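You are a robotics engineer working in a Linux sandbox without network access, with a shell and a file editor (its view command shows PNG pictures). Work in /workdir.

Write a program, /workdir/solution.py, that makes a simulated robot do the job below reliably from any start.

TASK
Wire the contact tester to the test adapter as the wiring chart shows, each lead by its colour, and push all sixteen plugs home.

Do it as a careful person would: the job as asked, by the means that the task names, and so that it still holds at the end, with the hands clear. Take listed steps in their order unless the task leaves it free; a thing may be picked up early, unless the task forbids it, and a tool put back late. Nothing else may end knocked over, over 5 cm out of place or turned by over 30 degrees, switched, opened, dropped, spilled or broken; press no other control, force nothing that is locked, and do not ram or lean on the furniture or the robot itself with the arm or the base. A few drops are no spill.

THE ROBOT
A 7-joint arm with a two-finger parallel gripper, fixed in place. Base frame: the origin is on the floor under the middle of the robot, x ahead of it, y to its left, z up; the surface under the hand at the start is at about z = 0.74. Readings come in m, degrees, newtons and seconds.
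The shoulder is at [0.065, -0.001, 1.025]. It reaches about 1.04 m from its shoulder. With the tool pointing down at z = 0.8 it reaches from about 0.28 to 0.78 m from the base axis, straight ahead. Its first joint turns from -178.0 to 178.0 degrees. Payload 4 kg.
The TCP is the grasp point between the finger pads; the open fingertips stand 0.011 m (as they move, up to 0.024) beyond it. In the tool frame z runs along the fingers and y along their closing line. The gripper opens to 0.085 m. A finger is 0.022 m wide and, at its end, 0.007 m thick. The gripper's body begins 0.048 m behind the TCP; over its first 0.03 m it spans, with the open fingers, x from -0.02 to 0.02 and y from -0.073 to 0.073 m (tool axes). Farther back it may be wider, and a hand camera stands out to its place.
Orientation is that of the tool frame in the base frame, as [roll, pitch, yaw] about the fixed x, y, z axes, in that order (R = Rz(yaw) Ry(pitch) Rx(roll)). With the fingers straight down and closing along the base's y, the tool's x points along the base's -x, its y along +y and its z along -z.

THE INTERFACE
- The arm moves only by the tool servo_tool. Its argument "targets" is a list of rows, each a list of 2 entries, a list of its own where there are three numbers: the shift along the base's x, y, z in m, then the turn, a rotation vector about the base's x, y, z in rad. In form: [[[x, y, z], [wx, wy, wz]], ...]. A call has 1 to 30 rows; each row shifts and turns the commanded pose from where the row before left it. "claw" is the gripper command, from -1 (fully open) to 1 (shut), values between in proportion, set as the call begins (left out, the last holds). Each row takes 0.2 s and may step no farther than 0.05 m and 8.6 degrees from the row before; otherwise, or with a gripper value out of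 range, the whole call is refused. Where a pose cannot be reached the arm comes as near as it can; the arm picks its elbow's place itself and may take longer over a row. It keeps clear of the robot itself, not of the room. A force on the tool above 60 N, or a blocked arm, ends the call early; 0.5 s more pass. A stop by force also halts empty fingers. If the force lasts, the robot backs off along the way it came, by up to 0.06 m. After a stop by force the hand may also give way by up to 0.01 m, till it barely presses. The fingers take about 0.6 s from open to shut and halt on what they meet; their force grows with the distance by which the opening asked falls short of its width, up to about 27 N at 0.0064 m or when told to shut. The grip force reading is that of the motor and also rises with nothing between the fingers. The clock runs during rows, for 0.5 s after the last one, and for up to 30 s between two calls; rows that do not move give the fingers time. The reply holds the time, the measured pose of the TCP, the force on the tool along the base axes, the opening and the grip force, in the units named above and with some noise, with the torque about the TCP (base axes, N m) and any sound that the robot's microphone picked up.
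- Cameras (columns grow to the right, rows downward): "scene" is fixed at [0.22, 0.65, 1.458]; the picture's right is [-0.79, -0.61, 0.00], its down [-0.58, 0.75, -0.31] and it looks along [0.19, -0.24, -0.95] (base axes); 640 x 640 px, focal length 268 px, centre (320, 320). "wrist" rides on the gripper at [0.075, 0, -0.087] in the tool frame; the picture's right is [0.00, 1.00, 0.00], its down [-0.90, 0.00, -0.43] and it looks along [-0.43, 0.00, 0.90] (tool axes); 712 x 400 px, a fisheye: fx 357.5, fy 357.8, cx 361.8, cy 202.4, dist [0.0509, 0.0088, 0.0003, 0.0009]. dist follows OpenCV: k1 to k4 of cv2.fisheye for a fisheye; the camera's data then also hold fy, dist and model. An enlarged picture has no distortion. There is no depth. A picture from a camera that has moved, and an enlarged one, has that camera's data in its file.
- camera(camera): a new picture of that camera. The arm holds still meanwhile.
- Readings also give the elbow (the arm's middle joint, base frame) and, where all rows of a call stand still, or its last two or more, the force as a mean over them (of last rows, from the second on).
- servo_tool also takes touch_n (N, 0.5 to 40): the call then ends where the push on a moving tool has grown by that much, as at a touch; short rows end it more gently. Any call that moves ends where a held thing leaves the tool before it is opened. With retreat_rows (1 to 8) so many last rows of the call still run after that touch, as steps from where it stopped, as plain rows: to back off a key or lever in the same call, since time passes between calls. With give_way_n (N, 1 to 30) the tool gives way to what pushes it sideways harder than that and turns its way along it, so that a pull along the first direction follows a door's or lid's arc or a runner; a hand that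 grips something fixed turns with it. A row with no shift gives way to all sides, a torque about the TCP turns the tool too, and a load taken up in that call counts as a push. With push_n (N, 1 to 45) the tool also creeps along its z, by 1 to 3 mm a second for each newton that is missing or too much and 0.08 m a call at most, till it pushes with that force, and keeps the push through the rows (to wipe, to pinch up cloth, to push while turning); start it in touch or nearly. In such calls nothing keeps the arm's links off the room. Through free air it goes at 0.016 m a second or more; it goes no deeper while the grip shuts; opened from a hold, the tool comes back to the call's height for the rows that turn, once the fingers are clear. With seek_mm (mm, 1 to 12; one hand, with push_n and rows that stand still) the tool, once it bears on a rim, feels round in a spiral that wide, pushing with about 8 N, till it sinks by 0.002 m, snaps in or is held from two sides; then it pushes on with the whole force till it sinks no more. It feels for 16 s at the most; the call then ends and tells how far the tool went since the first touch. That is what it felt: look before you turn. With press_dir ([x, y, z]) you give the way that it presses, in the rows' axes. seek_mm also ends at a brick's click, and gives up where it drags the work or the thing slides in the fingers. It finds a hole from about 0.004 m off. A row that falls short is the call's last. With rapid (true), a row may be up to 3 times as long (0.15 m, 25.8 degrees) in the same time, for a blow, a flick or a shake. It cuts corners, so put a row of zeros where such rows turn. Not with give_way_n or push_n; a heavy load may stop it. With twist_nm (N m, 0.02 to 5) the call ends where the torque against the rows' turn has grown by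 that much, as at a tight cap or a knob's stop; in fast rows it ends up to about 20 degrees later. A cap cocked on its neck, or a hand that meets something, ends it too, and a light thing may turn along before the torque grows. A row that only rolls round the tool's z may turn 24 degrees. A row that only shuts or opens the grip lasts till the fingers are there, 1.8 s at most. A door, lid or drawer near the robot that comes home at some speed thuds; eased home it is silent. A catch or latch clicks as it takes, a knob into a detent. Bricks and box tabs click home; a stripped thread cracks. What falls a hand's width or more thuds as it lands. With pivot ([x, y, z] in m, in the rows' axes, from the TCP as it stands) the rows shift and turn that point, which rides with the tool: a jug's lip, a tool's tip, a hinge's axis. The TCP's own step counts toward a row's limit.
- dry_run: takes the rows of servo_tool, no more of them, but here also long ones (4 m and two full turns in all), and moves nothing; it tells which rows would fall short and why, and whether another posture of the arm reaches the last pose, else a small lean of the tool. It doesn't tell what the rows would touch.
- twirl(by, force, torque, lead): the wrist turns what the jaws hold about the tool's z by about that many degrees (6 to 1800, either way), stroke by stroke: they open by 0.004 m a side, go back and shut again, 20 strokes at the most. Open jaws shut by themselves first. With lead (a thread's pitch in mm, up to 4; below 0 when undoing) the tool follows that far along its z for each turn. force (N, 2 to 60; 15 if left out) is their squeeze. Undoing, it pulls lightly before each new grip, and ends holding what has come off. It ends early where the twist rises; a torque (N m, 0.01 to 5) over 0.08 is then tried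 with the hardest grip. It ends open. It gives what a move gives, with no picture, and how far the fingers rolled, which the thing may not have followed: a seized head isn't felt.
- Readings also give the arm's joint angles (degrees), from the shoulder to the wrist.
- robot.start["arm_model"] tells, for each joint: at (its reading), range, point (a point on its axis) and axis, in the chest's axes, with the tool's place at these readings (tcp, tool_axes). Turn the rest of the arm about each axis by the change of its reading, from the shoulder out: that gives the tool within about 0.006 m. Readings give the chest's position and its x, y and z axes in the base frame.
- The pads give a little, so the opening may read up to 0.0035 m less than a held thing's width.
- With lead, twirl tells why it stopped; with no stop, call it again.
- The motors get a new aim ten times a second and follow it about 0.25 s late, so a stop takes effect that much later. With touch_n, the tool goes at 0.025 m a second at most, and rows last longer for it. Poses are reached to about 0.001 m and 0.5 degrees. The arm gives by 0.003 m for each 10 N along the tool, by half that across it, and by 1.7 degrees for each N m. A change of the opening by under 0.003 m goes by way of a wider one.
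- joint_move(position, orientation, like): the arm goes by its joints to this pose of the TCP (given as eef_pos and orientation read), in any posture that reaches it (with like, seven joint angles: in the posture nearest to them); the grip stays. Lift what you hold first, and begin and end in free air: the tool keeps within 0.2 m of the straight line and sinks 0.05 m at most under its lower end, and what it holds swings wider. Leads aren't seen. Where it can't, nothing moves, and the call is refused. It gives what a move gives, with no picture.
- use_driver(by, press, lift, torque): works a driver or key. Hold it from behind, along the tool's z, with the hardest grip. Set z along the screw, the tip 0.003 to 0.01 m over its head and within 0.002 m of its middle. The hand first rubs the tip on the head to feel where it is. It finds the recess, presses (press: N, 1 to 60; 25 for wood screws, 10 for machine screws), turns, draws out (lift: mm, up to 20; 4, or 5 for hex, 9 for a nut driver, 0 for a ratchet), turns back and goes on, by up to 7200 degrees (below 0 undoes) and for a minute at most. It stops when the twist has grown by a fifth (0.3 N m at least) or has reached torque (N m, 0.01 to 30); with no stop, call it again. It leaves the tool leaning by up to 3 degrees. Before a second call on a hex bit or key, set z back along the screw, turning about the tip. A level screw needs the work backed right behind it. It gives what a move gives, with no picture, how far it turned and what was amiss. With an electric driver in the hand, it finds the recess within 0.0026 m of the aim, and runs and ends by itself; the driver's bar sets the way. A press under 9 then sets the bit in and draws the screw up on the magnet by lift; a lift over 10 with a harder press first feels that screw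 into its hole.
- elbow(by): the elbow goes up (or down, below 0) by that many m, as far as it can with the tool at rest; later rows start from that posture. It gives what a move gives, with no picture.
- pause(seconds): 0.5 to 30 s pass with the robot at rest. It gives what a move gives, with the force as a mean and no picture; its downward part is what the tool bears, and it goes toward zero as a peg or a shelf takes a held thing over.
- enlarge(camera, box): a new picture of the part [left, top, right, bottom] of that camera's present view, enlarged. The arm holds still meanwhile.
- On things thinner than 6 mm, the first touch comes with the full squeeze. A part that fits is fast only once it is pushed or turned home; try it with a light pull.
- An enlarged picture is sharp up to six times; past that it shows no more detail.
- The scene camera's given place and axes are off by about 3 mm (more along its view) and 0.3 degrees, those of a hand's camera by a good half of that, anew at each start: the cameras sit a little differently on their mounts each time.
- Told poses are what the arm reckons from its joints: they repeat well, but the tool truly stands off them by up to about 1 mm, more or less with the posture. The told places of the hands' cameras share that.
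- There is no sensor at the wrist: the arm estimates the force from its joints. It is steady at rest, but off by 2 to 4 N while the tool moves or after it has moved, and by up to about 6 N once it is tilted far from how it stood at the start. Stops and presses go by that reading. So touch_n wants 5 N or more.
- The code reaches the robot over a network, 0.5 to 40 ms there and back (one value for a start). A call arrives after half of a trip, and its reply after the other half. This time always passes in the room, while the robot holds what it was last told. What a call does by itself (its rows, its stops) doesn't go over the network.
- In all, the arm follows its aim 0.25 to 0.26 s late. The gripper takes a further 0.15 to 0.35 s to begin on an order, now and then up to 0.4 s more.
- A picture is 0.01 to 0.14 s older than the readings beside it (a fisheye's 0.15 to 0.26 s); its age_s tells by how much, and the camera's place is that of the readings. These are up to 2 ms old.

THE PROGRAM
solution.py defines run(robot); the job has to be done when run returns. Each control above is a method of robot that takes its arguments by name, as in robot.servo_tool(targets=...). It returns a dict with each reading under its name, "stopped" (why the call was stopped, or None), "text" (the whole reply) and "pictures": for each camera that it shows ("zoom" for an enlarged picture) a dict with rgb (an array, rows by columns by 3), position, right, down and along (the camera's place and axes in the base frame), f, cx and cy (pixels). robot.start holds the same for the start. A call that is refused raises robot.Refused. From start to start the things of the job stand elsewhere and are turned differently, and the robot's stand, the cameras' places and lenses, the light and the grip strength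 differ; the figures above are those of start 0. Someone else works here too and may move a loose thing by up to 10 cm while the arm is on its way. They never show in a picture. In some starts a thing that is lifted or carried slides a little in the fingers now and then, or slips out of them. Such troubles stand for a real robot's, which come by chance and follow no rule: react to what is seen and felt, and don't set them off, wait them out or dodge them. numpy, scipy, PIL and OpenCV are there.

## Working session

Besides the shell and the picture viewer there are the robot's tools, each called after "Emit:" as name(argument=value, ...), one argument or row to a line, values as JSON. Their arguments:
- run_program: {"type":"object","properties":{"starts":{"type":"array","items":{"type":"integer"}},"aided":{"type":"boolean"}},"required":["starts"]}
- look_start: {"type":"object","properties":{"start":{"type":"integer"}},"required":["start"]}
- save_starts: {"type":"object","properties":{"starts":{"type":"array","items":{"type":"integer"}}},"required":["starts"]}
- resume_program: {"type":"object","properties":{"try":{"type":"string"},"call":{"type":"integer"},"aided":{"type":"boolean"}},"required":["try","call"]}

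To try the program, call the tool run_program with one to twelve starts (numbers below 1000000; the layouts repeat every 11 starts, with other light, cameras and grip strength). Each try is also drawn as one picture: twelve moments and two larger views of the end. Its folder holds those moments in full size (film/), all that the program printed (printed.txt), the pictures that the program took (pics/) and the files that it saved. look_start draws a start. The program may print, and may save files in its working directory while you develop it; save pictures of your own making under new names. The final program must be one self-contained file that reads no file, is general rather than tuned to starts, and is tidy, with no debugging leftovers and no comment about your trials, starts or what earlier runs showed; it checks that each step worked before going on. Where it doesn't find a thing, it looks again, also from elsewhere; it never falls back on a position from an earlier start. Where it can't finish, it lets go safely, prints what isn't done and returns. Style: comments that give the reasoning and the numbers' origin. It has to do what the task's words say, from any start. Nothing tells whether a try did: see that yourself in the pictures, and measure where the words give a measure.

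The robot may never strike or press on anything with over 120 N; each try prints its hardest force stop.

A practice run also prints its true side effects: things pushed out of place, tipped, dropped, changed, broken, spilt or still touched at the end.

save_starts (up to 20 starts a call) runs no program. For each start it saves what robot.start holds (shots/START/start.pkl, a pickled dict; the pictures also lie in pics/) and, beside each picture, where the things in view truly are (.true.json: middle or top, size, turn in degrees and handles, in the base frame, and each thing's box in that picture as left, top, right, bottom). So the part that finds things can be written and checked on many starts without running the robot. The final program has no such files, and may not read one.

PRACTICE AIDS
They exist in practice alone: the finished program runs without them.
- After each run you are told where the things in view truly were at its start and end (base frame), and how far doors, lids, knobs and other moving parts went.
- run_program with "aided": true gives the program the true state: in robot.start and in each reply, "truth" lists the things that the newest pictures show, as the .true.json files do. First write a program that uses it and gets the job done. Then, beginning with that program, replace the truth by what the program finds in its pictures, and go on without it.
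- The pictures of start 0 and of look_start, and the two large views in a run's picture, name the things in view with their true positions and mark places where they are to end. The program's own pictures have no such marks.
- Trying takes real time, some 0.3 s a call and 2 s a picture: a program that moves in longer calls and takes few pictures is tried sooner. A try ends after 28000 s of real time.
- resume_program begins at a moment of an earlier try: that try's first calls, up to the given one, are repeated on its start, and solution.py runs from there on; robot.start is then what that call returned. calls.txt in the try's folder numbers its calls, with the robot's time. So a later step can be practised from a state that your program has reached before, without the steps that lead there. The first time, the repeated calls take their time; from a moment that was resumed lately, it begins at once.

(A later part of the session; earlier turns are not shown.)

```bash
cd /workdir; cat src/40_plugs.py
```

```text
# ---------------------------------------------------------------------------
# Plugs in pictures
# ---------------------------------------------------------------------------
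class Plug:
    """The middle of a plug's body, and the unit vector toward its pin."""

    def __init__(self, centre, axis, score=0.0):
        self.centre, self.axis, self.score = centre, axis, score

    def at(self, s):
        return self.centre + s * self.axis

    def gripped(self, p, R):
        """Its pose in the frame of a tool whose pads have centred it."""
        return Plug((self.centre - p) @ R * [1, 0, 1], unit(self.axis @ R * [1, 0, 1]))

    def distance(self, points):
        q = points - self.centre
        return norm(q - np.clip(q @ self.axis, TAIL_END, PIN_END)[..., None] * self.axis)

    def __repr__(self): return "Plug(%s h%.0f up%.0f s%.2f)" % ((self.centre * 1000).round(1), heading_of(self.axis), np.degrees(np.arcsin(self.axis[2])), self.score)  #D


def score_of(plug):
    return plug.score


def probes(along, across):
    return np.array([(*s, side * w, side * d) for s in along for w, d in across for side in (-1, 1)])


# Where a plug's outline must (True) and mustn't show its colour. A place is given along the
# axis and across it, each as (multiple of the body's apparent half size, metres added).
OUTLINE = [(True, probes([(-0.6, 0), (-0.2, 0), (0.2, 0), (0.6, 0)], [(1, -0.0012), (0.3, 0)])),
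           (False, probes([(-0.6, 0), (-0.2, 0), (0.2, 0), (0.6, 0)], [(1, 0.0014)])),
           (True, probes([(1, -0.0015), (-1, 0.002)], [(0.5, 0)])),
           (False, probes([(1, 0.0015), (1, 0.004)], [(0, 0.0034)])),       # beside the pin
           (True, probes([(0, -0.021), (0, -0.024)], [(0, 0.002)])),        # the tail
           (False, probes([(-1, -0.003), (-1, -0.007)], [(0, 0.006)])),
           (True, probes([(0, -0.029), (0, -0.032), (0, -0.036)], [(0, 0)]))]   # the wire


def plug_scorer(views, colour):
    """A function of centres and axes that tells how well (0 to 1) the views show such a plug."""
    maps = []
    for view in views:
        # Where another lead lies, this one may be under it. White and black have look-alikes.
        others = np.max([paint_map(view, other) for other in PAINTS
                         if other not in (colour, "white", "black")], axis=0)
        uncovered = view.known * (1 - cv2.dilate(others, np.ones((3, 3))))
        paint = blur(paint_map(view, colour), 0.0006 * view.f / view.place[2])
        maps.append(np.dstack([paint * uncovered, uncovered, view.known]))
    table = np.vstack([places for _, places in OUTLINE])
    cuts = np.cumsum([0] + [len(places) for _, places in OUTLINE[:-1]])
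    wanted = np.array([present for present, _ in OUTLINE])

    def score(centres, axes, least_views=2):
        total, count = 0.0, 0.0
        side = unit(np.cross(NEARLY_UP, axes))     # plugs come to rest on a flat
        for view, image in zip(views, maps):
            sight = unit(centres - view.place)
            across = np.cross(axes, sight)
            sine, across = np.maximum(norm(across), 0.3), unit(across)
            width = BODY_ROUND + (BODY_SIDE - BODY_ROUND) * (
                abs(dot(across, side)) + abs(dot(across, np.cross(axes, side))))
            length = BODY_HALF - BODY_ROUND + (
                BODY_ROUND + (width - BODY_ROUND) * abs(dot(axes, sight))) / sine
            s = table[:, 0] * length[:, None] + table[:, 1]
            w = table[:, 2] * width[:, None] + table[:, 3]
            points = centres[:, None] + s[..., None] * axes[:, None] + w[..., None] * across[:, None]
            seen = sample(image, view.pixel(points))
            sums = np.add.reduceat(seen, cuts, axis=1)
            share = np.minimum((sums[..., 0] + 0.05) / (sums[..., 1] + 0.1), 1)
            fit = np.prod(0.1 + 0.9 * np.where(wanted, share, 1 - share), axis=1) ** 0.5
            weight = ramp(seen[..., 2].mean(axis=1), 0.7, 0.9)
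            total, count = total + weight * np.log(fit), count + weight
        return np.exp(total / (count + 1e-6)) * ramp(count, least_views - 1, least_views)

    return score


def sunk(centres, axes):
    """How deep plugs in these poses would stick in the fixed things."""
    s, radius = np.array([(PIN_END, 0.001), (0.012, BODY_SIDE), (-0.012, BODY_SIDE), (TAIL_END, 0.002)]).T
    return np.max(radius - room_at(centres[:, None] + s[:, None] * axes[:, None]), axis=1)


def refine_plug(score, plug, reach=0.002):
    """The best pose near a guess. Height and tilt show only weakly from above, and pin up looks
    much like pin down. So what is usual wins a close call: lying flat, else hanging pin down."""
    def fit(axis):
        side = unit(np.cross(NEARLY_UP, axis))
        swings = np.array([side, np.cross(axis, side)])

        def merit(x):
            centres, axes = x[:, :3], unit(axis + x[:, 3:] @ swings)
            return (score(centres, axes) * ramp(sunk(centres, axes), 0.012, 0.001)
                    - 0.15 * np.maximum(axes[:, 2], 0))

        x, value = climb(merit, np.append(plug.centre, [0, 0]), [reach, reach, 2 * reach, 0.1, 0.2], 3)
        return Plug(x[:3], unit(axis + x[3:] @ swings), value)

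    plug = max(fit(plug.axis), fit(unit(level(heading_of(plug.axis)) - 0.6 * UP)), key=score_of)
    z = BODY_SIDE + PANEL_Z * (plug.centre[2] > PANEL_Z)
    if abs(plug.centre[2] - z) < 0.01 and abs(plug.axis[2]) < 0.6:
        x, value = climb(lambda x: score(np.insert(x[:, :2], 2, z, axis=1), level(x[:, 2])),
                         np.append(plug.centre[:2], heading_of(plug.axis)), [reach, reach, 6], 3)
        if value > plug.score - 0.05:
            return Plug(np.append(x[:2], z), level(x[2]), value)
    return plug


def find_plugs(views, colour):
    """The loose plugs of a colour that two or more views show, in any pose, the best first."""
    score, guesses = plug_scorer(views, colour), []
    view = views[0]
    mask = cv2.morphologyEx((paint_map(view, colour) > 0.5).astype(np.uint8), cv2.MORPH_CLOSE,
                            np.ones((3, 3)))
    depth = cv2.distanceTransform(mask, cv2.DIST_L2, 5)
    scale = view.f * abs(view.axes[2, 2]) / view.place[2]   # pixels per metre on the mat
    # A plug is a patch too thick for a wire and too thin for a box or the chart.
    thick = (depth > 0.0033 * scale) & (ndimage.maximum_filter(depth, int(0.02 * scale)) < 0.017 * scale)
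    peaks = blur(depth * thick, 0.005 * scale)
    rows, columns = np.nonzero(thick & (peaks == ndimage.maximum_filter(peaks, int(0.012 * scale))))
    heading, rise = grid(np.arange(0, 360, 12.0), np.radians([-80, -60, -40, -20, 0, 20, 45]))
    axes = np.tile(level(heading) * np.cos(rise)[:, None] + UP * np.sin(rise)[:, None], (4, 1))
    shifts = np.repeat([-0.006, -0.002, 0.002, 0.006], len(heading))[:, None] * axes
    solid = [blur(paint_map(v, colour), 0.003 * scale) + 0.6 * (1 - v.known) for v in views[1:]]
    spots = np.column_stack([columns, rows]) + 0.5
    pairs = spots[depth[rows, columns] > 0.0105 * scale]    # as wide as two plugs side by side
    spots = np.vstack([spots] + [pairs + BODY_SIDE * scale * level(h)[:2] for h in range(0, 360, 60)])
    for spot in spots[np.unique(spots // (0.006 * scale), axis=0, return_index=True)[1]]:
        line = view.at_height(spot, np.arange(-0.3, 0.14, 0.003))
        agree = np.mean([sample(image, v.pixel(line)) for v, image in zip(views[1:], solid)], axis=0)
        agree *= room_at(line) > -0.003
        tops = np.nonzero((agree == ndimage.maximum_filter(agree, 9)) & (agree > 0.55))[0]
        for centre in line[tops[np.argsort(-agree[tops])[:3]]]:
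            values = score(centre + shifts, axes) * ramp(sunk(centre + shifts, axes), 0.016, 0.005)
            best = values.argmax()
            guesses.append(Plug(centre + shifts[best], axes[best], values[best]))
    guesses = sorted(guesses, key=score_of, reverse=True)[:12]
    found, plugs = [refine_plug(score, guess) for guess in guesses if guess.score > 0.15], []
    for plug in sorted(found, key=score_of, reverse=True):
        # A patch in a picture can belong to one plug only.
        if plug.score > 0.4 and all(norm(v.pixel(plug.centre) - v.pixel(other.centre)) > 0.008 * scale
                                    for other in plugs for v in views):
            plugs.append(plug)
    return plugs


class Clutter:
    """Points of the wires and of the plugs that lie on the mat. Only what all views show in the
    same place counts, which leaves out wires in the air."""

    def __init__(self, views, colours=PAINTS):
        xs, ys = np.arange(MAT[0], MAT[3], 0.0015), np.arange(MAT[1], MAT[4], 0.0015)
        leads = [np.max([paint_map(view, colour) for colour in colours], axis=0) for view in views]

        def lying(z, grow):
            known = np.array([view.plan(xs, ys, z, view.known) > 0.99 for view in views])
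            lead = np.array([cv2.dilate(view.plan(xs, ys, z, image), np.ones((grow, grow))) > 0.5
                             for view, image in zip(views, leads)])
            return (np.all(lead | ~known, axis=0) & known.any(axis=0)).astype(np.uint8)

        def points(mask, z):
            j, i = np.nonzero(mask[::2, ::2])
            found = np.column_stack([xs[2 * i], ys[2 * j], np.full(len(i), z)])
            return found[room_at(found + 0.01 * UP) > 0.002]

        disc = cv2.getStructuringElement(cv2.MORPH_ELLIPSE, (7, 7))
        self.wires = points(lying(0.002, 2), 0.003)
        bodies = cv2.morphologyEx(lying(BODY_SIDE, 1), cv2.MORPH_OPEN, disc)
        self.plugs = points(bodies, 2 * BODY_SIDE - 0.001)

    def around(self, plug):
        """Wire points and plug points, without those of this plug and of its wire's start."""
        stub = Plug(plug.at(-0.03), plug.axis)
        return [points[(plug.distance(points) > 0.0105) & (stub.distance(points) > 0.007)]
                for points in (self.wires, self.plugs)]


def pitched(pitch):
    """Tool-frame unit vector, `pitch` degrees from the tool's z toward its x."""
    return level(pitch)[..., [1, 2, 0]]


def pitch_of(held):
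    return np.degrees(np.arctan2(held.axis[0], held.axis[2]))


def outline_of(*parts):
    """Parts of a plug's outline, as points on spheres: (along the axis, radius, bearing from the
    pin, share of the body's flats, weight)."""
    end = BODY_HALF - BODY_ROUND
    halves = {
        "pin": [(PIN_END - 0.0016, 0.0015, b, 0, 3) for b in (8, 25, 45)]
        + [(s, 0.0019, 90, 0, 1) for s in (0.025, 0.0275, 0.030)],
        "ends": [(end, BODY_ROUND, 0.01, share, 3) for share in (0.4, 0.7, 1)]
        + [(np.sign(90 - b) * end, BODY_ROUND, b, 1, 2) for b in (20, 45, 130, 150)],
        "flanks": [(s, BODY_ROUND, 90, 1, 1) for s in np.linspace(-0.01, 0.01, 5)],
        "tail": [(s, np.interp(s, (TAIL_END, -BODY_HALF), (0.00275, 0.0045)), 100, 0, 1.5)
                 for s in (-0.0205, -0.0225, -0.0245)]}
    half = np.vstack([halves[part] for part in parts])
    return np.vstack([half, half * [1, 1, -1, 1, 1]]).T[..., None]


def outline_scorer(view, edges, outline):
    """A function that tells how much (0 to 1) of a plug's outline the view shows. It takes centres,
    axes and how far (degrees) the flats are rolled from facing along `facing`."""
    s, radius, bearing, share, weight = outline
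    ahead, aside = np.cos(np.radians(bearing)), np.sin(np.radians(bearing))

    def score(centres, axes, roll, facing):
        centre, axis = centres[:, None], axes[:, None]
        sight = unit(centre + s * axis - view.place)
        across = unit(np.cross(sight, axis))
        normals = ahead * np.cross(across, sight) + aside * across
        toward = unit(np.cross(facing, axis))
        side = np.cross(axis, toward)
        flats = [np.cos(a) * toward + np.sin(a) * side for a in np.radians([roll, roll + 90])]
        corner = (BODY_SIDE - BODY_ROUND) * sum(np.sign(dot(normals, n))[..., None] * n for n in flats)
        corner = (share > 0) * (corner - (1 - share) * dot(corner, side)[..., None] * side)
        points = centre + s * axis + corner + radius * normals
        return edge_support(view, edges, points, normals) @ weight[:, 0] / weight.sum()

    return score


def sharpen_plug(views, plug):
    """A loose plug's pose by its edges. Colour alone leaves its height open by up to 1 cm."""
    outline = outline_of("pin", "ends", "flanks", "tail")
    coarse, fine = ([outline_scorer(view, edge_map(view, max(0.8, sharpness * view.scale(plug.centre))),
                                    outline) for view in views] for sharpness in (0.0007, 0.0003))

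    def fit(start, roll, scorers, steps, halvings):
        sight = unit(sum(unit(view.place - start.centre) for view in views))
        side = unit(np.cross(sight, start.axis))
        shifts = np.array([side, np.cross(sight, side), sight])
        swings = np.array([side, np.cross(start.axis, side)])

        def pose(x):
            return start.centre + x[..., :3] @ shifts, unit(start.axis + x[..., 3:] @ swings)

        def merit(x):
            fits = [score(*pose(x), roll, NEARLY_UP) for score in scorers]
            return np.mean(fits, axis=0) * ramp(sunk(*pose(x)), 0.02, 0.0015)

        x, value = climb(merit, np.zeros(5), steps, halvings)
        return Plug(*pose(x), value), roll

    starts = [plug]
    if 0 < plug.centre[2] < 0.045:      # it may just as well lie on the mat
        for z, slope in [(0.0075, 0.05), (0.012, 0.25)]:
            centre = np.mean([view.at_height(view.pixel(plug.centre), z) for view in views], axis=0)
            starts.append(Plug(centre, unit(level(heading_of(plug.axis)) - slope * UP)))
    rough = sorted((fit(start, roll, coarse, [0.0007, 0.0007, 0.002, 0.03, 0.1], 0)
                    for start in starts for roll in (0, 25, -25, 45)), key=lambda result: result[0].score)
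    best = max((fit(start, roll, fine, [0.0003, 0.0003, 0.001, 0.015, 0.05], 1)[0]
                for start, roll in rough[-4:]), key=score_of)
    sharpen_plug.last = best.score  #D
    return Plug(best.centre, best.axis, plug.score) if best.score > 0.45 else plug


def plainly_outlined(views, plug):
    """Do the views show the edges of both pin and body? This second opinion helps where the colour
    misleads, as where two plugs touch. The limits lie between what plugs and look-alikes reach."""
    side, fits = unit(np.cross(NEARLY_UP, plug.axis)), []
    along, aside, swing = (a[:, None] for a in grid(
        [-0.001, 0, 0.001], np.linspace(-0.0012, 0.0012, 7), np.linspace(-0.06, 0.06, 5)))
    poses = plug.centre + along * plug.axis + aside * side, unit(plug.axis + swing * side)
    for view in views:
        edges = edge_map(view, 0.8)
        both = np.array([outline_scorer(view, edges, outline_of(*parts))(*poses, 0, NEARLY_UP)
                         for parts in (["pin"], ["ends", "flanks", "tail"])])
        fits.append(both[:, both.sum(axis=0).argmax()])
    return bool(np.all(np.mean(fits, axis=0) > (0.58, 0.48)))


def held_scorer(view, sharpness, parts=("pin", "ends", "tail")):
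    """Like outline_scorer, for a plug between the pads (they hide its flanks), with poses in the
    tool frame and edges blurred by `sharpness` (m)."""
    p, R = view.tool
    edges = edge_map(view, sharpness * view.scale(p + 0.02 * R[:, 2]))
    score = outline_scorer(view, edges, outline_of(*parts))
    return lambda centres, axes, roll: score(p + centres @ R.T, axes @ R.T, roll, R[:, 1])


def measure_held(view, guess, play):
    """The pose of the held plug in the tool frame. The pads leave it two shifts and a swivel;
    the place of its tip and the apparent lengths of pin and body fix these. `play` scales how
    far from the guess it is sought: 1 is 5 mm and 8 degrees."""
    p, R = view.tool
    eye, start = (view.place - p) @ R, guess.at(PIN_END)
    away = unit((start - eye) * [1, 0, 1])
    doubt = np.array([0.012, 0.004, 8, 0.003, 0.2]) * play
    coarse, fine = held_scorer(view, 0.00035), held_scorer(view, 0.00013)

    def pose(x):
        tip = start + x[:, :1] * np.cross(EY, away) + x[:, 1:2] * away + x[:, 3:4] * EY
        axis = unit(pitched(pitch_of(guess) + x[:, 2]) + (guess.axis[1] + x[:, 4:]) * EY)
        return tip - PIN_END * axis, axis

    def merit(score, roll):
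        return lambda x: score(*pose(x), roll) - 0.02 * norm(x / doubt) ** 2

    tries = np.column_stack(grid(*[np.arange(-round(n * play), round(n * play) + 1) * step for n, step
                                   in [(10, 0.0005), (2, 0.002), (3, 2.5)]], [0], [0]))
    results = []
    for roll in rolls(view.opening):
        for x in tries[np.argsort(-merit(coarse, roll)(tries))[:6]]:
            x, _ = climb(merit(coarse, roll), x, [0.0002, 0.0007, 1.2, 0.0003, 0.01], 0)
            results.append(climb(merit(fine, roll), x, [0.0001, 0.0005, 0.9, 0.0001, 0.004], 2))
    x, value = max(results, key=lambda result: result[1])
    return Plug(*(a[0] for a in pose(x[None])), value)


def rolls(opening):
    """How far a plug may be turned from lying flat against the pads, if it holds them so far apart."""
    width = (opening / 2 - BODY_ROUND) / (BODY_SIDE - BODY_ROUND)
    roll = 45 - np.degrees(np.arccos(np.clip(width, 1, np.sqrt(2)) / np.sqrt(2)))
    return (roll, -roll) if roll > 10 else (0,)


def search_held(view):
    """The pose of a plug that may sit anywhere between the pads."""
    x, z, pitch = grid(np.arange(-0.02, 0.02, 0.0008), np.arange(0.004, 0.034, 0.004), np.arange(-10, 125, 4.0))
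    centres, axes = np.column_stack([x, 0 * x, z]), pitched(pitch)
    values = held_scorer(view, 0.00045)(centres, axes, rolls(view.opening)[0])
    bests = [np.argmax(values * (pitch // 27 == band)) for band in np.unique(pitch // 27)]
    return max((measure_held(view, Plug(centres[i], axes[i]), 0.8) for i in bests), key=score_of)


def has_moved(view, before, now):
    """Does the held plug's body bear out its new pose? A wire across the pin can fake a move."""
    score, play = held_scorer(view, 0.00016, ("ends", "tail")), np.linspace(-3e-4, 3e-4, 5)[:, None] * EY
    old, new = (max(score(plug.centre + play, plug.axis + 0 * play, roll).max()
                    for roll in rolls(view.opening)) for plug in (before, now))
    log("  body", old, new)  #D
    return new > old + np.interp(new, (0.55, 0.7), (0.25, 0.1))


def wire_across(view, socket):
    """Does a wire cross the bare panel round a socket's ring? The held pin hides the far side."""
    edges = edge_map(view, 0.0003 * view.scale(socket))
    px = view.pixel(socket + (RING_R + 0.002) * level(heading_of(view.place - socket) + np.arange(-150, 151)))
    return np.hypot(*(norm(sample(gradient, px)) for gradient in edges)).max() > 3.5


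GAPS = np.arange(-0.001, 0.014, 0.00025)    # under a standing plug; it pops out at about 11 mm
HOME_GAP = 0.0011       # a close view is good to 0.3 mm; a pinched wire leaves 2 mm or more


def seat_profile(view, socket, play):
    """How well a view shows a plug standing in a socket with each of the GAPS under its body, and
    how well it shows the ring. The plug is measured against that ring, which is sought within
    `play`, so that the camera's own error drops out."""
    edges = edge_map(view, max(0.8, 0.0002 * view.scale(socket)))
    toward = unit((view.place - socket) * [1, 1, 0])
    aside = np.cross(UP, toward)
    rim = level(heading_of(toward) + np.arange(-120, 121, 8.0))     # the plug hides the rest

    def ring(shifts):
        centres = socket + np.insert(shifts, 2, 0, axis=1)[:, None]
        return (edge_support(view, edges, centres + RING_R * rim, rim).mean(axis=1)
                - 0.1 * (norm(shifts) / play) ** 2)

    shifts = np.column_stack(grid(*[np.arange(-play, play, 0.0004)] * 2))
    shift, ring_fit = climb(ring, shifts[ring(shifts).argmax()], [0.0002] * 2, 1)
    gap, sway = grid(GAPS, [-0.0004, -0.0002, 0, 0.0002, 0.0004])
    centres = socket + np.append(shift, BODY_HALF) + gap[:, None] * UP + sway[:, None] * aside
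    score = outline_scorer(view, edges, outline_of("ends", "flanks", "tail"))
    fits = [score(centres, 0 * centres - UP, roll, aside) for roll in (0, 8, -8, 18, -18, 30, -30, 45)]
    seat_profile.last = shift  #D
    return np.max(fits, axis=0).reshape(len(GAPS), -1).max(axis=1), ring_fit


def standing_gap(views, socket, colour):
    """The gap under the plug of this colour in a socket, or None if the views show too little of
    it. A view counts as far as it is from the side and shows ring, outline and colour."""
    total, evidence = 0.0, 0.0
    for view in views:
        upper = view.pixel(socket + np.linspace(0.02, 0.04, 5)[:, None] * UP)
        weight = (ramp(sample(paint_map(view, colour), upper).mean(), 0.1, 0.5)
                  * ramp(norm(unit(socket - view.place)[:2]), 0.35, 0.6)
                  * sample(view.known, view.pixel(socket[None]))[0])
        if weight > 0:
            profile, ring_fit = seat_profile(view, socket, 0.003)
            weight *= ramp(ring_fit, 0.45, 0.65) * ramp(profile.max(), 0.4, 0.55)
            total, evidence = total + weight * profile, evidence + weight
    return GAPS[np.argmax(total)] if evidence > 1.1 else None
```

```bash
cd /workdir; sed -n 1,330p src/50_work.py
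```

```text
# ---------------------------------------------------------------------------
# Handling plugs
# ---------------------------------------------------------------------------
# A plug lies level but goes in upright, so it is swivelled in the fingers till it points nearly
# along them. At this pitch the camera still sees the pin, and stays above the plugged wires.
WORK_PITCH = 12.0
STEEPEST_PITCH = 108    # beyond it, the camera would hit the box while the plug is swivelled
LIGHT_GRIP = 0.011      # an opening 2 mm under a plug's width squeezes it with about 8 N
FLOOR_Z = PANEL_Z - 0.0006      # the rings stand a little proud of what the pin feels
PICK_OPENING = 0.022    # 4.5 mm of play beside a plug, and room to its twin
OVER_WIRES = 0.135      # plugged wires arch up to about 0.12 above the mat
WIRES_TAUT = 0.24       # a plugged wire that hangs on the hand is taut before the TCP is so high
LEAD_REACH = 0.30       # between the plugs' tails; the wire is 0.40 long
LEAD_HANG = 0.43        # from a held plug's tail down to the other one's tip
SIDES = np.array([(-0.13, -0.01, 0), (0.45, -0.01, 0)])     # the open mat beside the boxes
Grasp = collections.namedtuple("Grasp", "cost p R opening")
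STANDING_HOLD = Plug(np.array([-0.002, 0, 0.020]), pitched(WORK_PITCH))     # for drawing one out


def side_of(place):
    return SIDES[int(place[0] > PANEL_MIDDLE[0])]


def in_the_open(plug):
    """Does it lie on the mat beside the boxes?"""
    return 0 < plug.centre[2] < 0.045 and not TESTER[0] < plug.centre[0] < ADAPTER[3]


def grip_point(pitch):
    """The tool-frame place of the middle of a plug's body, held with its axis `pitch` degrees
    from the tool's z toward x. The pads' leading corner reaches 4.5 mm past the axis, which is
    2 mm short of the mat, and their tips stay behind the body's front."""
    c, s = np.cos(np.radians(pitch)), np.sin(np.radians(pitch))
    x = -0.0085 * c * np.sign(s)
    z = fingertip(2 * BODY_SIDE) - (0.0045 - (0.011 - abs(x)) * abs(c)) / abs(s)
    return np.stack([x + 0.001 * s * c, 0 * x, z + 0.001 * c * c], axis=-1)


class Worker:
    def __init__(self, arm):
        self.arm = arm
        self.plugged = {}       # socket name: colour
        self.misses = []        # grasps that didn't work
        self.held = None        # the plug in the fingers, in the tool frame
        self.unwound = 0.0      # the hand's heading as it took that plug
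        self.lying = np.zeros((0, 3))   # points of the other leads that lie on the mat

    def standing(self):
        """Points on the plugs that stand in their sockets."""
        shape = np.column_stack(grid([-0.006, 0.006], [-0.006, 0.006], [0.015, 0.03, 0.045]))
        return np.vstack([np.zeros((0, 3))] + [SOCKETS[name] + shape for name in self.plugged])

    def arches(self):
        """Points where the wires of the standing plugs may arch."""
        shape = np.column_stack(grid([-0.024, 0, 0.024], [-0.024, 0, 0.024], [0.05, 0.07]))
        return np.vstack([np.zeros((0, 3))] + [SOCKETS[name] + shape for name in self.plugged])

    # ----- getting about -----

    def route(self, p, R, height=OVER_WIRES, point=None):
        """Stations to a tool pose: up, across with `point` (the fingertips if None) at that
        height or more, and down. If the straight way isn't free, it bends toward the robot."""
        arm = self.arm
        point = fingertip(0) * UP if point is None else point
        ends = [(q + UP * max(0, height - (q + Q @ point)[2]), Q) for q, Q in (arm.aim, (p, R))]
        across = arm.path(ends[1:], point, start=ends[0])
        options = []
        for inward, up in itertools.product((0, 0.04, 0.08, 0.13, -0.05, -0.1), (0, 0.05)):
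            vias = [(q + up * UP + inward * unit((arm.shoulder - q) * [1, 1, 0]), Q)
                    for q, Q in (across[len(across) // 4], across[len(across) * 3 // 4])]
            stations = [ends[0]] + (vias if inward or up else []) + [ends[1]]
            ps, Rs = map(np.array, zip(*arm.path(stations[1:], point, start=ends[0])))
            room = min(arm.ease(ps, Rs).min() + 0.1, (clearance(ps, Rs, arm.opening).min() - 0.005) / 0.01,
                       1 - 2 * crowding(ps, Rs, hand_boxes(arm.opening), self.arches()).max() ** 0.5)
            options.append((room, stations))
            if room > 0:
                break
        room, stations = max(options, key=lambda option: option[0])
        if room < 0: log("ROUTE tight", room)  #D
        return stations + [(p, R)]

    def go(self, p, R, height=OVER_WIRES, point=None, **options):
        point = fingertip(0) * UP if point is None else point
        self.arm.travel(self.route(p, R, height, point), point, feel=self.held is not None, **options)

    def roll_to(self, p, R):
        """How far joint 7 has to turn to reach these poses."""
        return abs(self.arm.posture(p, R)[1][6] - self.arm.posture(*self.arm.aim)[1][6])

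    def survey(self, target, sight=-UP, distance=0.37, wide=EY):
        """Two views of a place, 9 cm apart, as nearly as the arm can along `sight` and with
        the picture's width along `wide`."""
        arm = self.arm
        if arm.contorted():     # a joint move swings wide, so it starts high and far from the chart
            log("CONTORTED", arm.joints)  #D
            place = np.clip(arm.aim[0], (-0.1, -0.15, 0.32), (0.4, -0.05, 0.4))
            arm.move(place, step=0.02)
            arm.change_posture(*arm.within_reach(place, np.zeros(3), tool_axes(90.0, 75.0)))
        heading, dip = grid(np.arange(-60, 250, 10.0), np.arange(25, 101, 5.0))
        R = tool_axes(heading, dip)
        p = arm.viewpoint(target, distance, R, above=11)[0]
        looking = unit(target - p - R @ arm.mount[0])
        # Shifted both across and along the picture, so that edges of any direction give depth.
        shift = 0.04 * R[..., 1] + 0.02 * level(heading)
        ease = np.minimum(arm.ease(p - shift, R), arm.ease(p + shift, R))
        room = np.minimum(clearance(p - shift, R, FULL_OPENING), clearance(p + shift, R, FULL_OPENING))
        cost = (np.degrees(np.arccos(looking @ unit(sight))) / 10 + self.roll_to(p, R) / 90 - ease
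                + 2 * norm(np.cross(R[..., 1], wide))
                + 100 * ((ease < 0.1) | (room < 0.02) | (p[:, 2] < OVER_WIRES + 0.01)))
        i = cost.argmin()
        log("survey", target, heading[i], dip[i], cost[i])  #D
        views = []
        for place in sorted([p[i] - shift[i], p[i] + shift[i]], key=lambda q: norm(q - arm.aim[0])):
            self.go(place, R[i], opening=FULL_OPENING)
            views.append(arm.look(target))
        return views

    # ----- picking up -----

    def plan_grasp(self, plug, clutter):
        """The best tool pose for a plug. Square grips with the pin toward the camera are preferred;
        failing that any will do, even askew (the closing pads turn the plug) or leaning sideways."""
        arm = self.arm
        steep = abs(plug.axis[2]) > 0.7
        pitch, skew, lean, lift = grid(
            [30, 45, 55, 65, 75, 90, 100, 112, 124, 135, -55, -65, -75, -90, -100],
            [0, -15, 15, -28, 28, -40, 40],
            np.arange(-180, 180, 20) if steep else np.arange(-40, 41, 10), [0, 0.002, 0.004])
        down = turn(np.radians(lean)[:, None] * plug.axis) @ unit(
            np.cross(np.cross(UP + 1e-3 * EX, plug.axis), plug.axis))
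        ahead = turn(np.radians(skew)[:, None] * down) @ plug.axis
        a = np.radians(abs(pitch))[:, None]
        z = ahead * np.cos(a) + down * np.sin(a)
        x = (ahead * np.sin(a) - down * np.cos(a)) * np.sign(pitch)[:, None]
        R = np.stack([x, np.cross(z, x), z], axis=-1)
        p = plug.centre - lift[:, None] * down - np.einsum("nij,nj->ni", R, grip_point(pitch))
        opening = PICK_OPENING + 0.00035 * abs(skew)
        ease = arm.ease(p, R)
        cost = (abs(abs(pitch) - 60) / 20 + 4 * (pitch < 0) + (skew / 16) ** 2
                + lift / 0.0012 + 3 * (1 - ease) + (0 if steep else abs(lean) / 6))
        cost += 2 * (abs(pitch) > 90) + 4 * (pitch > STEEPEST_PITCH)
        for miss in self.misses:
            cost += 3 * (norm(p - miss.p) < 0.02) * (1 + (norm(turn_of(R @ miss.R.T)) < 0.3))
        ok = np.nonzero((ease > 0.05) & (z[:, 2] < -0.3))[0]
        wires, plugs = (points[norm(points - plug.centre) < 0.15] for points in clutter.around(plug))
        for width in np.unique(opening[ok]):
            i = ok[opening[ok] == width]
            for rise in (0, 0.03, 0.06):
                cost[i] += 100 * (clearance(p[i] + rise * UP, R[i], width) < 0.0005)
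                i = i[cost[i] < 100]
            boxes = hand_boxes(width)
            between = (-0.011, -width / 2 - 0.007, -0.014, 0.011, width / 2 + 0.007, 0.023)
            cost[i] += np.minimum(crowding(p[i], R[i], boxes, plugs), 20) * 0.7
            cost[i] += np.minimum(crowding(p[i], R[i], between, wires), 6) * 0.7
            cost[i] += 100 * crowding(p[i], R[i], boxes, self.standing())
            cost[i] += 2 * np.sqrt(crowding(p[i], R[i], boxes, self.arches()))
        if not len(ok) or cost[ok].min() >= 100:
            return None
        i = ok[cost[ok].argmin()]
        log("  grasp", plug, "pitch", pitch[i], "skew", skew[i], "lean", lean[i], "lift", lift[i], "ease", ease[i], "cost", cost[i])  #D
        return Grasp(cost[i], p[i], R[i], opening[i])

    def pick(self, colour, plug, grasp, clutter, views):
        """Takes a plug that the survey found, after a last look from just above it."""
        arm = self.arm
        self.go(grasp.p + 0.055 * UP, grasp.R, opening=0.05)
        close = arm.look(plug.centre, 260)
        plug = refine_plug(plug_scorer(views + [close], colour), plug)
        still = plug_scorer([close], colour)(plug.centre[None], plug.axis[None], 1)[0]
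        log("  close", plug, still)  #D
        if still < 0.3 or plug.score < 0.35:
            raise Trouble("the plug is no longer where it was seen")
        grasp = self.plan_grasp(plug, clutter)
        if grasp is None:
            raise Trouble("the fingers can't get at the plug")
        self.misses.append(grasp)       # till it has worked
        arm.grip(grasp.opening)
        self.go(grasp.p + 0.018 * UP, grasp.R, height=plug.centre[2] + 0.03)
        if arm.move(grasp.p, grasp.R, step=0.004, touch_n=6):
            short = (arm.pose[0] - grasp.p)[2]
            log("  touched", short)  #D
            if short > 0.005:
                raise Trouble("something lies under the fingers")
            arm.move(arm.pose[0] + 0.001 * UP)
        elif arm.pose[0][2] > grasp.p[2] + 0.001:
            arm.move(arm.aim[0] + grasp.p - arm.pose[0])
        arm.grip(0)
        log("  gripped", arm.opening, arm.pose[0] - grasp.p, arm.force, arm.joints, arm.reply["finger_force"])  #D
        self.expect_plug()
        self.held, self.unwound = plug.gripped(*arm.pose), self.heading()
        if not in_the_open(plug):
            try:
                arm.travel([(arm.aim[0] + 0.14 * UP, arm.aim[1])], step=0.015, feel=True)
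            except Snag:        # a plugged wire is in the grip too, so the plug goes back
                arm.move(grasp.p + 0.01 * UP, step=0.008, touch_n=6)
                self.held = None
                raise

    def roll_clear(self, plug, clutter):
        """Rolls a plug that lies along a wall or another plug away from it, under the shut
        fingertips. Each stroke turns it onto its next flat. Returns whether it did."""
        arm, across = self.arm, unit(np.cross(UP, plug.axis))
        top, others = np.append(plug.centre[:2], 2 * BODY_SIDE), clutter.around(plug)[1]

        def room_beside(shift):     # a finger needs 38 mm to a wall, but only 20 to a plug
            place = top + shift * across
            return np.min(norm(others - place) + 0.018, initial=room_at(place + 0.032 * UP))

        before, room, after = map(room_beside, (-0.002, 0, 0.002))
        if plug.centre[2] > 0.025 or not 0.004 < room < 0.038 or abs(after - before) < 0.002:
            return False
        across *= np.sign(after - before)
        if room_beside(0.03) < 0.025:       # it lies in a slot
            return False
        flip, skew, tilt, lean, lead = grid([0, 180], [0, -15, 15, -30, 30], [0, -8, 8, -16, 16],
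                                            np.arange(-40, 41, 10), np.arange(-0.002, 0.0081, 0.002))
        R = turn(np.radians(lean)[:, None] * across) @ tool_axes(heading_of(across) + flip + skew, 90.0 + tilt)
        # The lower edge of the two 7 mm thick fingertips goes on the plug's middle.
        edge = fingertip(0) * UP - np.clip(0.05 * R[:, 2, 1:2], -0.007, 0.007) * EY
        p = top + lead[:, None] * across - np.einsum("nij,nj->ni", R, edge)
        cost = (abs(skew) / 15 + abs(tilt) / 6 + abs(lean) / 20 + np.exp(lead / 0.003)
                + 100 * (np.minimum(arm.ease(p, R), arm.ease(p + 0.05 * across, R)) < 0.05)
                + 100 * (np.minimum(clearance(p, R, 0), clearance(p + 0.04 * UP, R, 0)) < 0.0015)
                + 100 * crowding(p, R, hand_boxes(0), self.standing()))
        i = cost.argmin()
        log("ROLL", room, "skew", skew[i], "tilt", tilt[i], "lean", lean[i], "lead", lead[i], cost[i])  #D
        if cost[i] >= 100:
            return False
        self.go(p[i] + 0.025 * UP, R[i], opening=0)
        for start in p[i] + np.arange(0, 0.04 - room, 2 * BODY_SIDE)[:, None] * across:
            arm.move(np.append(start[:2], arm.aim[0][2]), step=0.01)
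            if not arm.move(start - 0.005 * UP, step=0.003, touch_n=5):
                break
            low = arm.pose[0] - 0.0012 * UP     # presses with about 4 N
            log("  stroke", (arm.pose[0] - start) * 1000)  #D
            end = low + 0.026 * across
            arm.follow(arm.path([(q, R[i]) for q in (low, end, end + 0.015 * UP)], step=0.003))
        self.let_go(0)
        return True

    def expect_plug(self):
        if not 0.012 < self.arm.opening < 0.019:    # across the flats up to across the edges
            self.held = None
            raise Trouble("the fingers don't hold the plug's body")

    def check_held(self, play=1.0, size=220):
        """Corrects the held plug's pose by a picture, if that shows it clearly enough."""
        self.expect_plug()
        p, R = self.arm.pose
        view = self.arm.look(p + R @ self.held.at(0.012), size)
        held = measure_held(view, self.held, play)
        if held.score < 0.62:       # wrong poses reach about 0.5
            other = search_held(view)
            held = other if other.score > held.score + 0.03 else held
        log("  held", (held.centre * 1000).round(1), round(pitch_of(held), 1), round(held.score, 2), "moved", ((held.at(PIN_END) - self.held.at(PIN_END)) * 1000).round(1), round(pitch_of(held) - pitch_of(self.held), 1), self.arm.opening, "guess", *self.held.centre, pitch_of(self.held))  #D
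        shift = np.cross(held.at(PIN_END) - self.held.at(PIN_END), unit(held.at(PIN_END) - self.arm.mount[0]))
        jumped = self.held.score > 0.5 and norm(shift) > 0.0015     # across the line of sight
        if held.score > 0.45 and (not jumped or has_moved(view, self.held, held)):
            self.held = held
        return view

    def swivel(self, anchor):
        """Turns the plug in the fingers to the working pitch, by easing its tip against the side
        wall of a box (they are screwed down): the nearer one, if a lead with its other plug in
        socket `anchor` reaches there. A hard grip would stick and jump."""
        arm, held = self.arm, self.held
        if abs(pitch_of(held)) > STEEPEST_PITCH:
            raise Trouble("the plug has to be put down and taken anew")
        walls = [(x, into) for x, into in [(TESTER[0], EX), (ADAPTER[3], -EX)]
                 if anchor is None or abs(x - SOCKETS[anchor][0]) < LEAD_REACH - 0.06]
        x, into = min(walls, key=lambda wall: abs(wall[0] - arm.pose[0][0]))
        facing = 1 if pitch_of(held) > WORK_PITCH else -1      # is the camera toward the wall?
        # The plug turns about a point some 4 mm behind the middle of what the pads cover.
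        pivot = held.at(-0.004)
        pitch = np.linspace(pitch_of(held), WORK_PITCH, 11)
        # Its slope from upright: over 70 degrees it would slide, under 18 its body would touch.
        slope = np.linspace(np.interp(facing * pitch[0], (18, 55, 75, 90), (18, 55, 55, 70)), 18, 11)
        R = tool_axes(heading_of(facing * into) + 0 * pitch, 90 + pitch - facing * slope)
        tips = pivot + (PIN_END + 0.004) * pitched(pitch)
        # The arm gives 1 mm for each newton. Without that allowance the tip slides up the wall.
        give = np.interp(np.arange(11), (0, 2, 5, 10), (0.003, 0.006, 0.005, 0.0015))[:, None] * into
        p = np.array([x, 0, 0.030]) + give - np.einsum("nij,nj->ni", R, tips)

        def cost(y):
            q = p + y * EY
            ease, boxes = arm.ease(q, R).min(), hand_boxes(arm.opening)
            return (abs(y - arm.pose[0][1]) / 0.06 + 2 * (1 - ease) + 100 * (ease < 0)
                    + 100 * (clearance(q - 0.004 * into, R, arm.opening).min() < 0)
                    + 10 * crowding(q, R, boxes, self.standing()).max()
                    + np.sqrt(crowding(q, R, boxes, self.arches()).max()))

        y = min(np.arange(-0.11, 0.075, 0.011), key=cost)
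        log("  swivel", y, cost(y), pitch[0])  #D
        p += y * EY
        near = (x * EX - self.pin_tip()) @ into > 0 and abs(y - self.pin_tip()[1]) < 0.12
        if anchor and (self.pin_tip() - x * EX) @ into > 0.05:
            self.arc(np.array([x, y, OVER_WIRES]) - 0.06 * into, R[0], anchor)
        self.go(p[0] - 0.016 * into, R[0], 0.065 if near else OVER_WIRES, tips[0], step=0.02)
        self.expect_plug()
        arm.grip(LIGHT_GRIP)
        arm.follow(arm.path([(p[0], R[0])], step=0.005) + list(zip(p[1:], R[1:])), rest=1)
        q, Q = arm.pose
        gap = (x * EX - q - Q @ pivot) @ into - 0.001
        axis = into * gap - UP * np.sqrt(max((PIN_END + 0.004) ** 2 - gap ** 2, 0))
        axis = unit(axis @ Q * [1, 0, 1])
        self.held = Plug(pivot + 0.004 * axis, axis)
        log("  swivelled", (q - p[-1]) * 1000, arm.force, pitch_of(self.held), arm.opening)  #D
        arm.grip(0)
        arm.travel([(p[-1] - 0.016 * into, R[-1]), (p[-1] - 0.03 * into + 0.025 * UP, R[-1])], step=0.015)
        self.check_held(1.2)

    def straight(self):
        """Does the held plug point along the fingers, and stand far enough out of them?"""
        return -6 < pitch_of(self.held) < 27 and self.held.centre[2] > 0.012

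    def straighten(self, anchor):
        for _ in range(3):
            if not self.straight():
                self.swivel(anchor)
        if not self.straight():
            raise Trouble("the plug doesn't swivel")

    def free_spot(self, side):
        """A place near the middle of a side of the mat where no other lead lies."""
        shifts = np.column_stack(grid([0, 0.02, 0.04], np.arange(-0.08, 0.06, 0.01), [0]))
        spots = side + 0.02 * EY + shifts * [np.sign(side[0] - PANEL_MIDDLE[0]), 1, 1]
        crowd = ramp(norm(spots[:, None] - self.lying), 0.055, 0.02).sum(axis=1)
        return spots[np.argmin(crowd / 10 + norm(shifts) / 0.03)]

    def haul(self, twin, side):
```

```bash
cd /workdir; sed -n 331,620p src/50_work.py
```

```text
        """Lifts the whole lead by the held plug, straight up over the place of its twin, and lays
        that on the open mat, about at the place returned. Left alone, a twin is dragged against a
        box or the chart. The hand leaves toward the robot, so the twin's pin points away from it."""
        arm, tail = self.arm, self.held.at(TAIL_END)
        inward, rest = np.sign(PANEL_MIDDLE[0] - side[0]) * EX, self.free_spot(side)
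        spot = rest - 0.03 * inward + 0.01 * EY     # it topples and slides that far
        over = np.array([twin[0], np.clip(twin[1], -0.12, 0.11), 0])    # away from edge and chart
        top = LEAD_HANG + (OVER_WIRES if (twin - side) @ inward > 0.1 else 0.03)
        places = np.array([over + 0.28 * UP, over + top * UP, spot + top * UP,
                           spot + (LEAD_HANG - 0.01) * UP,
                           spot + 0.06 * inward - 0.10 * EY + (LEAD_HANG - 0.10) * UP,
                           spot + 0.13 * inward - 0.11 * EY + 0.24 * UP])
        R = tool_axes(*grid(np.arange(0, 181, 15.0), np.arange(20, 91, 10.0)))
        ease = np.min([arm.ease(place - R @ tail, R) for place in places], axis=0)
        # High up, a hand that points across the arm drives the elbow down.
        askew = np.max([abs(arm.posture(place - R @ tail, R)[1][4]) for place in places], axis=0)
        R = R[np.argmax(3 * np.minimum(ease, 0.7) - askew / 30 - 0.5 * norm(turn_of(R @ arm.aim[1].T)))]
        log("  haul", over, rest, top, ease.max(), R[:, 2])  #D
        p, Q = arm.aim
        stations = [arm.within_reach(p + UP * max(0, 0.2 - p[2]), np.zeros(3), Q)]
        stations += [arm.within_reach(place, tail, R) for place in places]
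        with contextlib.suppress(Snag):
            arm.travel(stations[:4], step=0.02, rest=4, feel=True)      # the twin stops swinging
            shot(arm)  #D
            arm.travel(stations[4:], step=0.015)
        return rest

    def put_down(self, side):
        """Lays the held plug on the mat, as level as the hand can hold it."""
        arm, held = self.arm, self.held
        R = tool_axes(*grid(np.arange(-180, 180, 15.0), np.arange(45, 136, 10.0)))
        ends = [held.at(PIN_END), held.at(TAIL_END)] + [fingertip(0) * UP + x * EX for x in (-0.011, 0.011)]
        lowest = np.min([(R @ end)[:, 2] for end in ends] + [(R @ held.centre)[:, 2] - BODY_SIDE], axis=0)
        p = self.free_spot(side) - (R @ held.centre) * [1, 1, 0] + (0.003 - lowest[:, None]) * UP
        cost = (3 * abs((R @ held.axis)[:, 2]) + self.roll_to(p, R) / 45 + 100 * (arm.ease(p, R) < 0.1)
                + 100 * (clearance(p, R, PICK_OPENING) < 0.001))
        i = cost.argmin()
        self.go(p[i] + 0.02 * UP, R[i], point=held.at(PIN_END), step=0.02)
        arm.move(p[i], step=0.004, touch_n=6)

    def let_go(self, opening=PICK_OPENING):
        """Opens the fingers and draws them straight up out of the wires. If one hangs on the hand,
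        it goes down again and rolls out from under it."""
        arm, self.held = self.arm, None
        if abs(arm.opening - opening) > 0.002:
            arm.grip(opening)
        p, R = arm.aim
        p = p - 0.02 * R[:, 2]
        over, high = (p + UP * max(0, z - p[2]) for z in (OVER_WIRES, WIRES_TAUT))
        for roll in (0, 70, -70, 140, -140):
            Q = turn(np.radians(roll) * UP) @ R
            stations = [(p, R), (over, R)]
            if roll:
                stations = [(over, arm.aim[1]), arm.within_reach(over, np.zeros(3), Q)]
            stations.append(arm.within_reach(high, np.zeros(3), Q))
            with contextlib.suppress(Snag):
                return arm.travel(stations, step=0.015, rest=0, feel=True)

    # ----- plugging in -----

    def plan_stance(self, name, held, anchor, entry=0.0):
        """Tool axes with a held plug upright over a socket, and room for the hand `entry` farther
        ahead too. The wire leaves the hand at the back, so that should be toward the lead's other
        end, in socket `anchor` or on the mat; the camera should look past the standing plugs."""
        arm = self.arm
        heading = np.arange(-180, 180, 5.0)
        trailing = heading_of(SOCKETS[name] - (SOCKETS[anchor] if anchor else side_of(SOCKETS[name])))
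        R = tool_axes(heading, np.full_like(heading, 90 + pitch_of(held)))
        p = SOCKETS[name] - R @ held.at(BODY_HALF)
        ahead = p + entry * level(heading)
        ease = np.minimum(arm.ease(p, R), arm.ease(ahead + 0.11 * UP, R))
        boxes, standing = hand_boxes(PICK_OPENING), self.standing()
        standing = standing[norm((standing - SOCKETS[name])[:, :2]) > 0.01]
        cost = (3 * (1 - ease) + (wrap(heading - trailing) / 60) ** 2 + 100 * (ease < 0)
                + 100 * (clearance(ahead + 0.015 * UP, R, PICK_OPENING) < 0.005)
                + 5 * np.maximum(crowding(p, R, boxes, standing), crowding(ahead, R, boxes, standing))
                + 0.3 * np.sqrt(crowding(p, R, boxes, standing + 0.03 * UP))
                + 0.3 * np.sqrt(crowding(p, R, (0.01, -0.018, -0.06, 0.06, 0.018, 0.06), standing)))
        for miss in self.misses:
            cost += 5 * (norm(p - miss.p) < 0.02) * (norm(turn_of(R @ miss.R.T)) < 0.7)
        i = cost.argmin()
        log("  stance", name, heading[i], ease[i], cost[i])  #D
        return R[i]

    def arc(self, goal, R, anchor):
        """Brings the pin to a place over the wires in a high arc round the lead's other plug, so
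        that no slack trails through the standing plugs. Rolling near the mat may have laid the wire
        over a knuckle, so the hand first rolls back to how it took the plug."""
        arm, tip, Q = self.arm, self.held.at(PIN_END), self.arm.aim[1]
        places = np.linspace(self.pin_tip(), goal, 7)[[0, 0, 1, 2, 3, 4, 5]]
        away = norm((places - SOCKETS[anchor])[:, :2])
        # With both plugs upright, their tips are as far apart as their tails.
        places[:, 2] = PANEL_Z - PIN_LENGTH + np.sqrt(np.maximum(LEAD_REACH ** 2 - away ** 2, 0.1 ** 2))
        places[:2, 2] = np.maximum((0.085, OVER_WIRES), self.pin_tip()[2])
        unwound = turn(np.radians(self.unwound - self.heading()) * UP) @ Q
        stations = [arm.within_reach(place, tip, axes)
                    for place, axes in zip(places, [Q] + [unwound] * 2 + [R] * 4)]
        try:
            arm.travel(stations + [(goal - R @ tip, R)], tip, step=0.02, feel=True)
        except Snag:    # the straight way needs less slack
            self.go(goal - R @ tip, R, point=tip, step=0.02)
        self.unwound = self.heading()

    def carry(self, name, anchor):
        """Brings the pin over a socket."""
        R, tip = self.plan_stance(name, self.held, anchor), self.held.at(PIN_END)
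        goal = SOCKETS[name] + (OVER_WIRES - PANEL_Z) * UP
        if anchor:
            self.arc(goal, R, anchor)
        else:
            self.go(goal - R @ tip, R, point=tip, step=0.02)
        self.expect_plug()

    def pin_tip(self):
        p, R = self.arm.pose
        return p + R @ self.held.at(PIN_END)

    def heading(self):
        return heading_of(self.arm.aim[1][:, 0])

    def upright(self, spot, held=None):
        """The tool pose, at its present heading, with the plug upright and its tip at a spot."""
        held = held or self.held
        R = tool_axes(self.heading(), 90 + pitch_of(held))
        return spot - R @ held.at(PIN_END), R

    def peck(self, spot):
        """Lowers the pin on a spot till it meets something; returns the height of its tip."""
        arm = self.arm
        p, R = self.upright(spot + 0.008 * UP)
        if self.pin_tip()[2] < PANEL_Z + 0.003:
            arm.move(np.append(arm.aim[0][:2], p[2]), step=0.008)
        arm.move(p, R, step=0.006)
        # Friction in the joints leaves the arm a millimetre or two off, so it corrects on the way.
        for _ in range(2):
            arm.move(arm.aim[0] - 0.7 * (self.pin_tip() - spot) * [1, 1, 0] - 0.002 * UP)
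        error = (self.pin_tip() - spot) * [1, 1, 0]
        arm.move(arm.aim[0] - 0.7 * error - 0.022 * UP, step=0.0025, touch_n=8)
        log("  peck", (error * 1000).round(1), ((self.pin_tip() - spot) * 1000).round(1), arm.force.round(1), bool(arm.reply["stopped"]))  #D
        return self.pin_tip()[2]

    def find_hole(self, name, rake):
        """Gets the pin a few millimetres into a socket, after raking wires away by `rake` (if None,
        only where one is seen). Returns the socket's place as seen from here, or None."""
        arm, socket = self.arm, SOCKETS[name]
        arm.move(*self.upright(socket + 0.016 * UP), step=0.015, rest=2)
        view = self.check_held(0.6, 270)
        if not self.straight():
            return None
        px = find_ring(view, socket, 0.004)
        if px is not None:
            socket = view.at_height(px, PANEL_Z)
        log("  ring", None if px is None else ((socket - SOCKETS[name]) * 1000).round(1))  #D
        ahead, aside = level(self.heading()), level(self.heading() + 90)
        # A touch beside the hole tells how far the tip really is from the camera.
        floor = self.peck(socket + 0.006 * aside)
        if not arm.reply["stopped"]:
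            return None
        sight = unit(self.held.at(PIN_END) - arm.mount[0])
        if abs(floor - PANEL_Z - 0.003) > 0.001:        # else it may stand on a wire
            shift = sight * (FLOOR_Z - floor) / (arm.pose[1] @ sight)[2]
            self.held = Plug(self.held.centre + shift, self.held.axis)
        if rake or (rake is None and wire_across(view, socket)):
            self.rake(socket, rake or 0.02)
        for a, b in [(0, 0), (1, 0), (-1, 0), (0, 1), (0, -1), (2, 0), (-2, 0)]:
            if self.peck(socket + 0.0025 * (a * ahead + b * aside)) < PANEL_Z - 0.004:
                return socket
        return None

    def rake(self, socket, reach):
        """Pushes wires away from a socket with the pin, so that the plug won't pinch them."""
        arm = self.arm
        arm.move(np.append(arm.aim[0][:2], self.upright(socket + 0.006 * UP)[0][2]), step=0.006)
        places = [socket + 0.006 * UP, socket + 0.0015 * UP]
        for way in (reach * EY, -reach * EY, 0.014 * EX, -0.014 * EX):    # the neighbours are near in x
            places += [socket + 0.005 * unit(way) + 0.0008 * UP, socket + way + 0.0008 * UP, places[1]]
        arm.follow(arm.path([self.upright(place) for place in places], step=0.008))
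        log("  rake", reach)  #D

    def sidestep(self, socket, way):
        """Brings the held plug back over a socket from one side. A wire that hangs in the air there
        then slides along its flank, instead of being pressed down under it."""
        places = socket + np.array([0.08 * UP, 0.08 * UP + way, 0.008 * UP + way, 0.008 * UP])
        self.arm.travel([self.upright(place) for place in places], step=0.015, feel=True)

    def push(self):
        """Pushes the held plug the rest of the way. Returns whether it was heard to snap."""
        arm = self.arm
        # It takes about 17 N, for which the arm gives 5 to 10 mm.
        rest = PIN_LENGTH - (PANEL_Z - self.pin_tip()[2])
        arm.move(arm.pose[0] - (rest + 0.013) * UP, step=0.003, touch_n=24)
        log("  push", ((self.pin_tip()[2] - PANEL_Z) * 1000).round(1), arm.force.round(1), arm.heard, bool(arm.reply["stopped"]), arm.opening, arm.reply["finger_force"])  #D
        snapped = "snap" in arm.heard
        arm.unload()
        return snapped

    def press(self, name, socket):
        """Presses on the shoulders of a standing plug, where the fingers can't slide. Starts and
        ends with open fingers round the plug."""
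        arm = self.arm
        home = socket + (2 * BODY_HALF + fingertip(0.009)) * UP
        arm.move(home + 0.016 * UP, tool_axes(self.heading(), 90.0), step=0.01)
        arm.grip(0.009)     # the tail's root is that thick
        arm.move(home - 0.018 * UP, step=0.003, touch_n=30)
        log("  press", ((arm.pose[0] - home) * 1000).round(1), arm.force.round(1), arm.heard, bool(arm.reply["stopped"]), arm.opening)  #D
        if arm.pose[0][2] < home[2] - 0.004:
            del self.plugged[name]
            raise Trouble(f"no plug stands in socket {name}")
        arm.move(arm.pose[0] + 0.003 * UP)
        arm.grip(PICK_OPENING)
        arm.move(*self.upright(socket - PIN_LENGTH * UP, STANDING_HOLD), step=0.008)

    def stands_proud(self, socket):
        """Does a picture from between the open fingers show a gap under the plug?"""
        profile, _ = seat_profile(self.arm.look(socket + BODY_HALF * UP, 220), socket, 0.0015)
        log("  seat", GAPS[profile.argmax()] * 1000, profile.max(), profile[GAPS < HOME_GAP].max(), _, seat_profile.last * 1000)  #D
        return profile.max() > max(0.4, profile[GAPS < HOME_GAP].max() + 0.02)

    def insert(self, colour, name, anchor, rake=None):
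        """Brings the held plug to a socket and pushes it home. It snaps even with a wire pinched
        under it, so a picture decides; then it is drawn out again and the wire raked away."""
        for attempt in range(5):
            self.expect_plug()
            self.straighten(anchor)
            if norm((self.pin_tip() - SOCKETS[name]) * [1, 1, 0.3]) > 0.02:
                self.carry(name, anchor)
            socket = self.find_hole(name, rake)
            if socket is None:
                rake = 0    # raking may be what shifted the plug in the fingers
                continue
            snapped = self.push()
            self.arm.grip(PICK_OPENING)
            self.plugged[name], self.held = colour, None
            if not snapped or self.stands_proud(socket):
                self.press(name, socket)
                if attempt < 4 and self.stands_proud(socket):
                    self.unplug(name)
                    self.sidestep(socket, 0.033 * EY * (-1) ** attempt)     # half way to the other row
                    rake = 0.025 + 0.004 * attempt
                    continue
            self.let_go()
            self.arm.look(SOCKETS[name], 300)  #D
            log("RESULT", colour, name, "home")  #D
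            return
        raise Trouble("the pin didn't find its socket")

    def straddle(self, name):
        """Puts the open fingers round a standing plug. They go down shut beside it and open only
        there, so that no wire that arches over the plug gets between them."""
        arm, entry = self.arm, 0.021    # half a finger's and half a plug's width, with some play
        R = self.plan_stance(name, STANDING_HOLD, None, entry)
        p = SOCKETS[name] - R @ STANDING_HOLD.at(BODY_HALF)
        beside = p + entry * unit(R[:, 0] * [1, 1, 0])
        self.go(beside + 0.08 * UP, R, opening=0)
        arm.move(beside + 0.004 * UP, step=0.008, touch_n=SNAG_N)
        arm.grip(PICK_OPENING)
        arm.move(p, step=0.005, touch_n=SNAG_N)
        log("  straddle", (arm.pose[0] - p) * 1000)  #D
        if norm(arm.pose[0] - p) > 0.006:
            self.misses.append(Grasp(0, p, R, 0))
            raise Trouble(f"the fingers can't get at socket {name}")

    def unplug(self, name):
        """Draws out the standing plug that is between the open fingers."""
        arm = self.arm
        arm.grip(0)
        log("  unplug", arm.opening)  #D
        if arm.opening < 0.012:
            del self.plugged[name]
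        self.expect_plug()
        del self.plugged[name]
        self.held = Plug(SOCKETS[name] + BODY_HALF * UP, -UP).gripped(*arm.pose)
        self.unwound, popped = self.heading(), arm.popped
        arm.move(arm.aim[0] + 0.03 * UP, step=0.004)
        arm.popped = popped     # this one was meant
        log("  unplugged", arm.heard, arm.force, arm.opening)  #D
```

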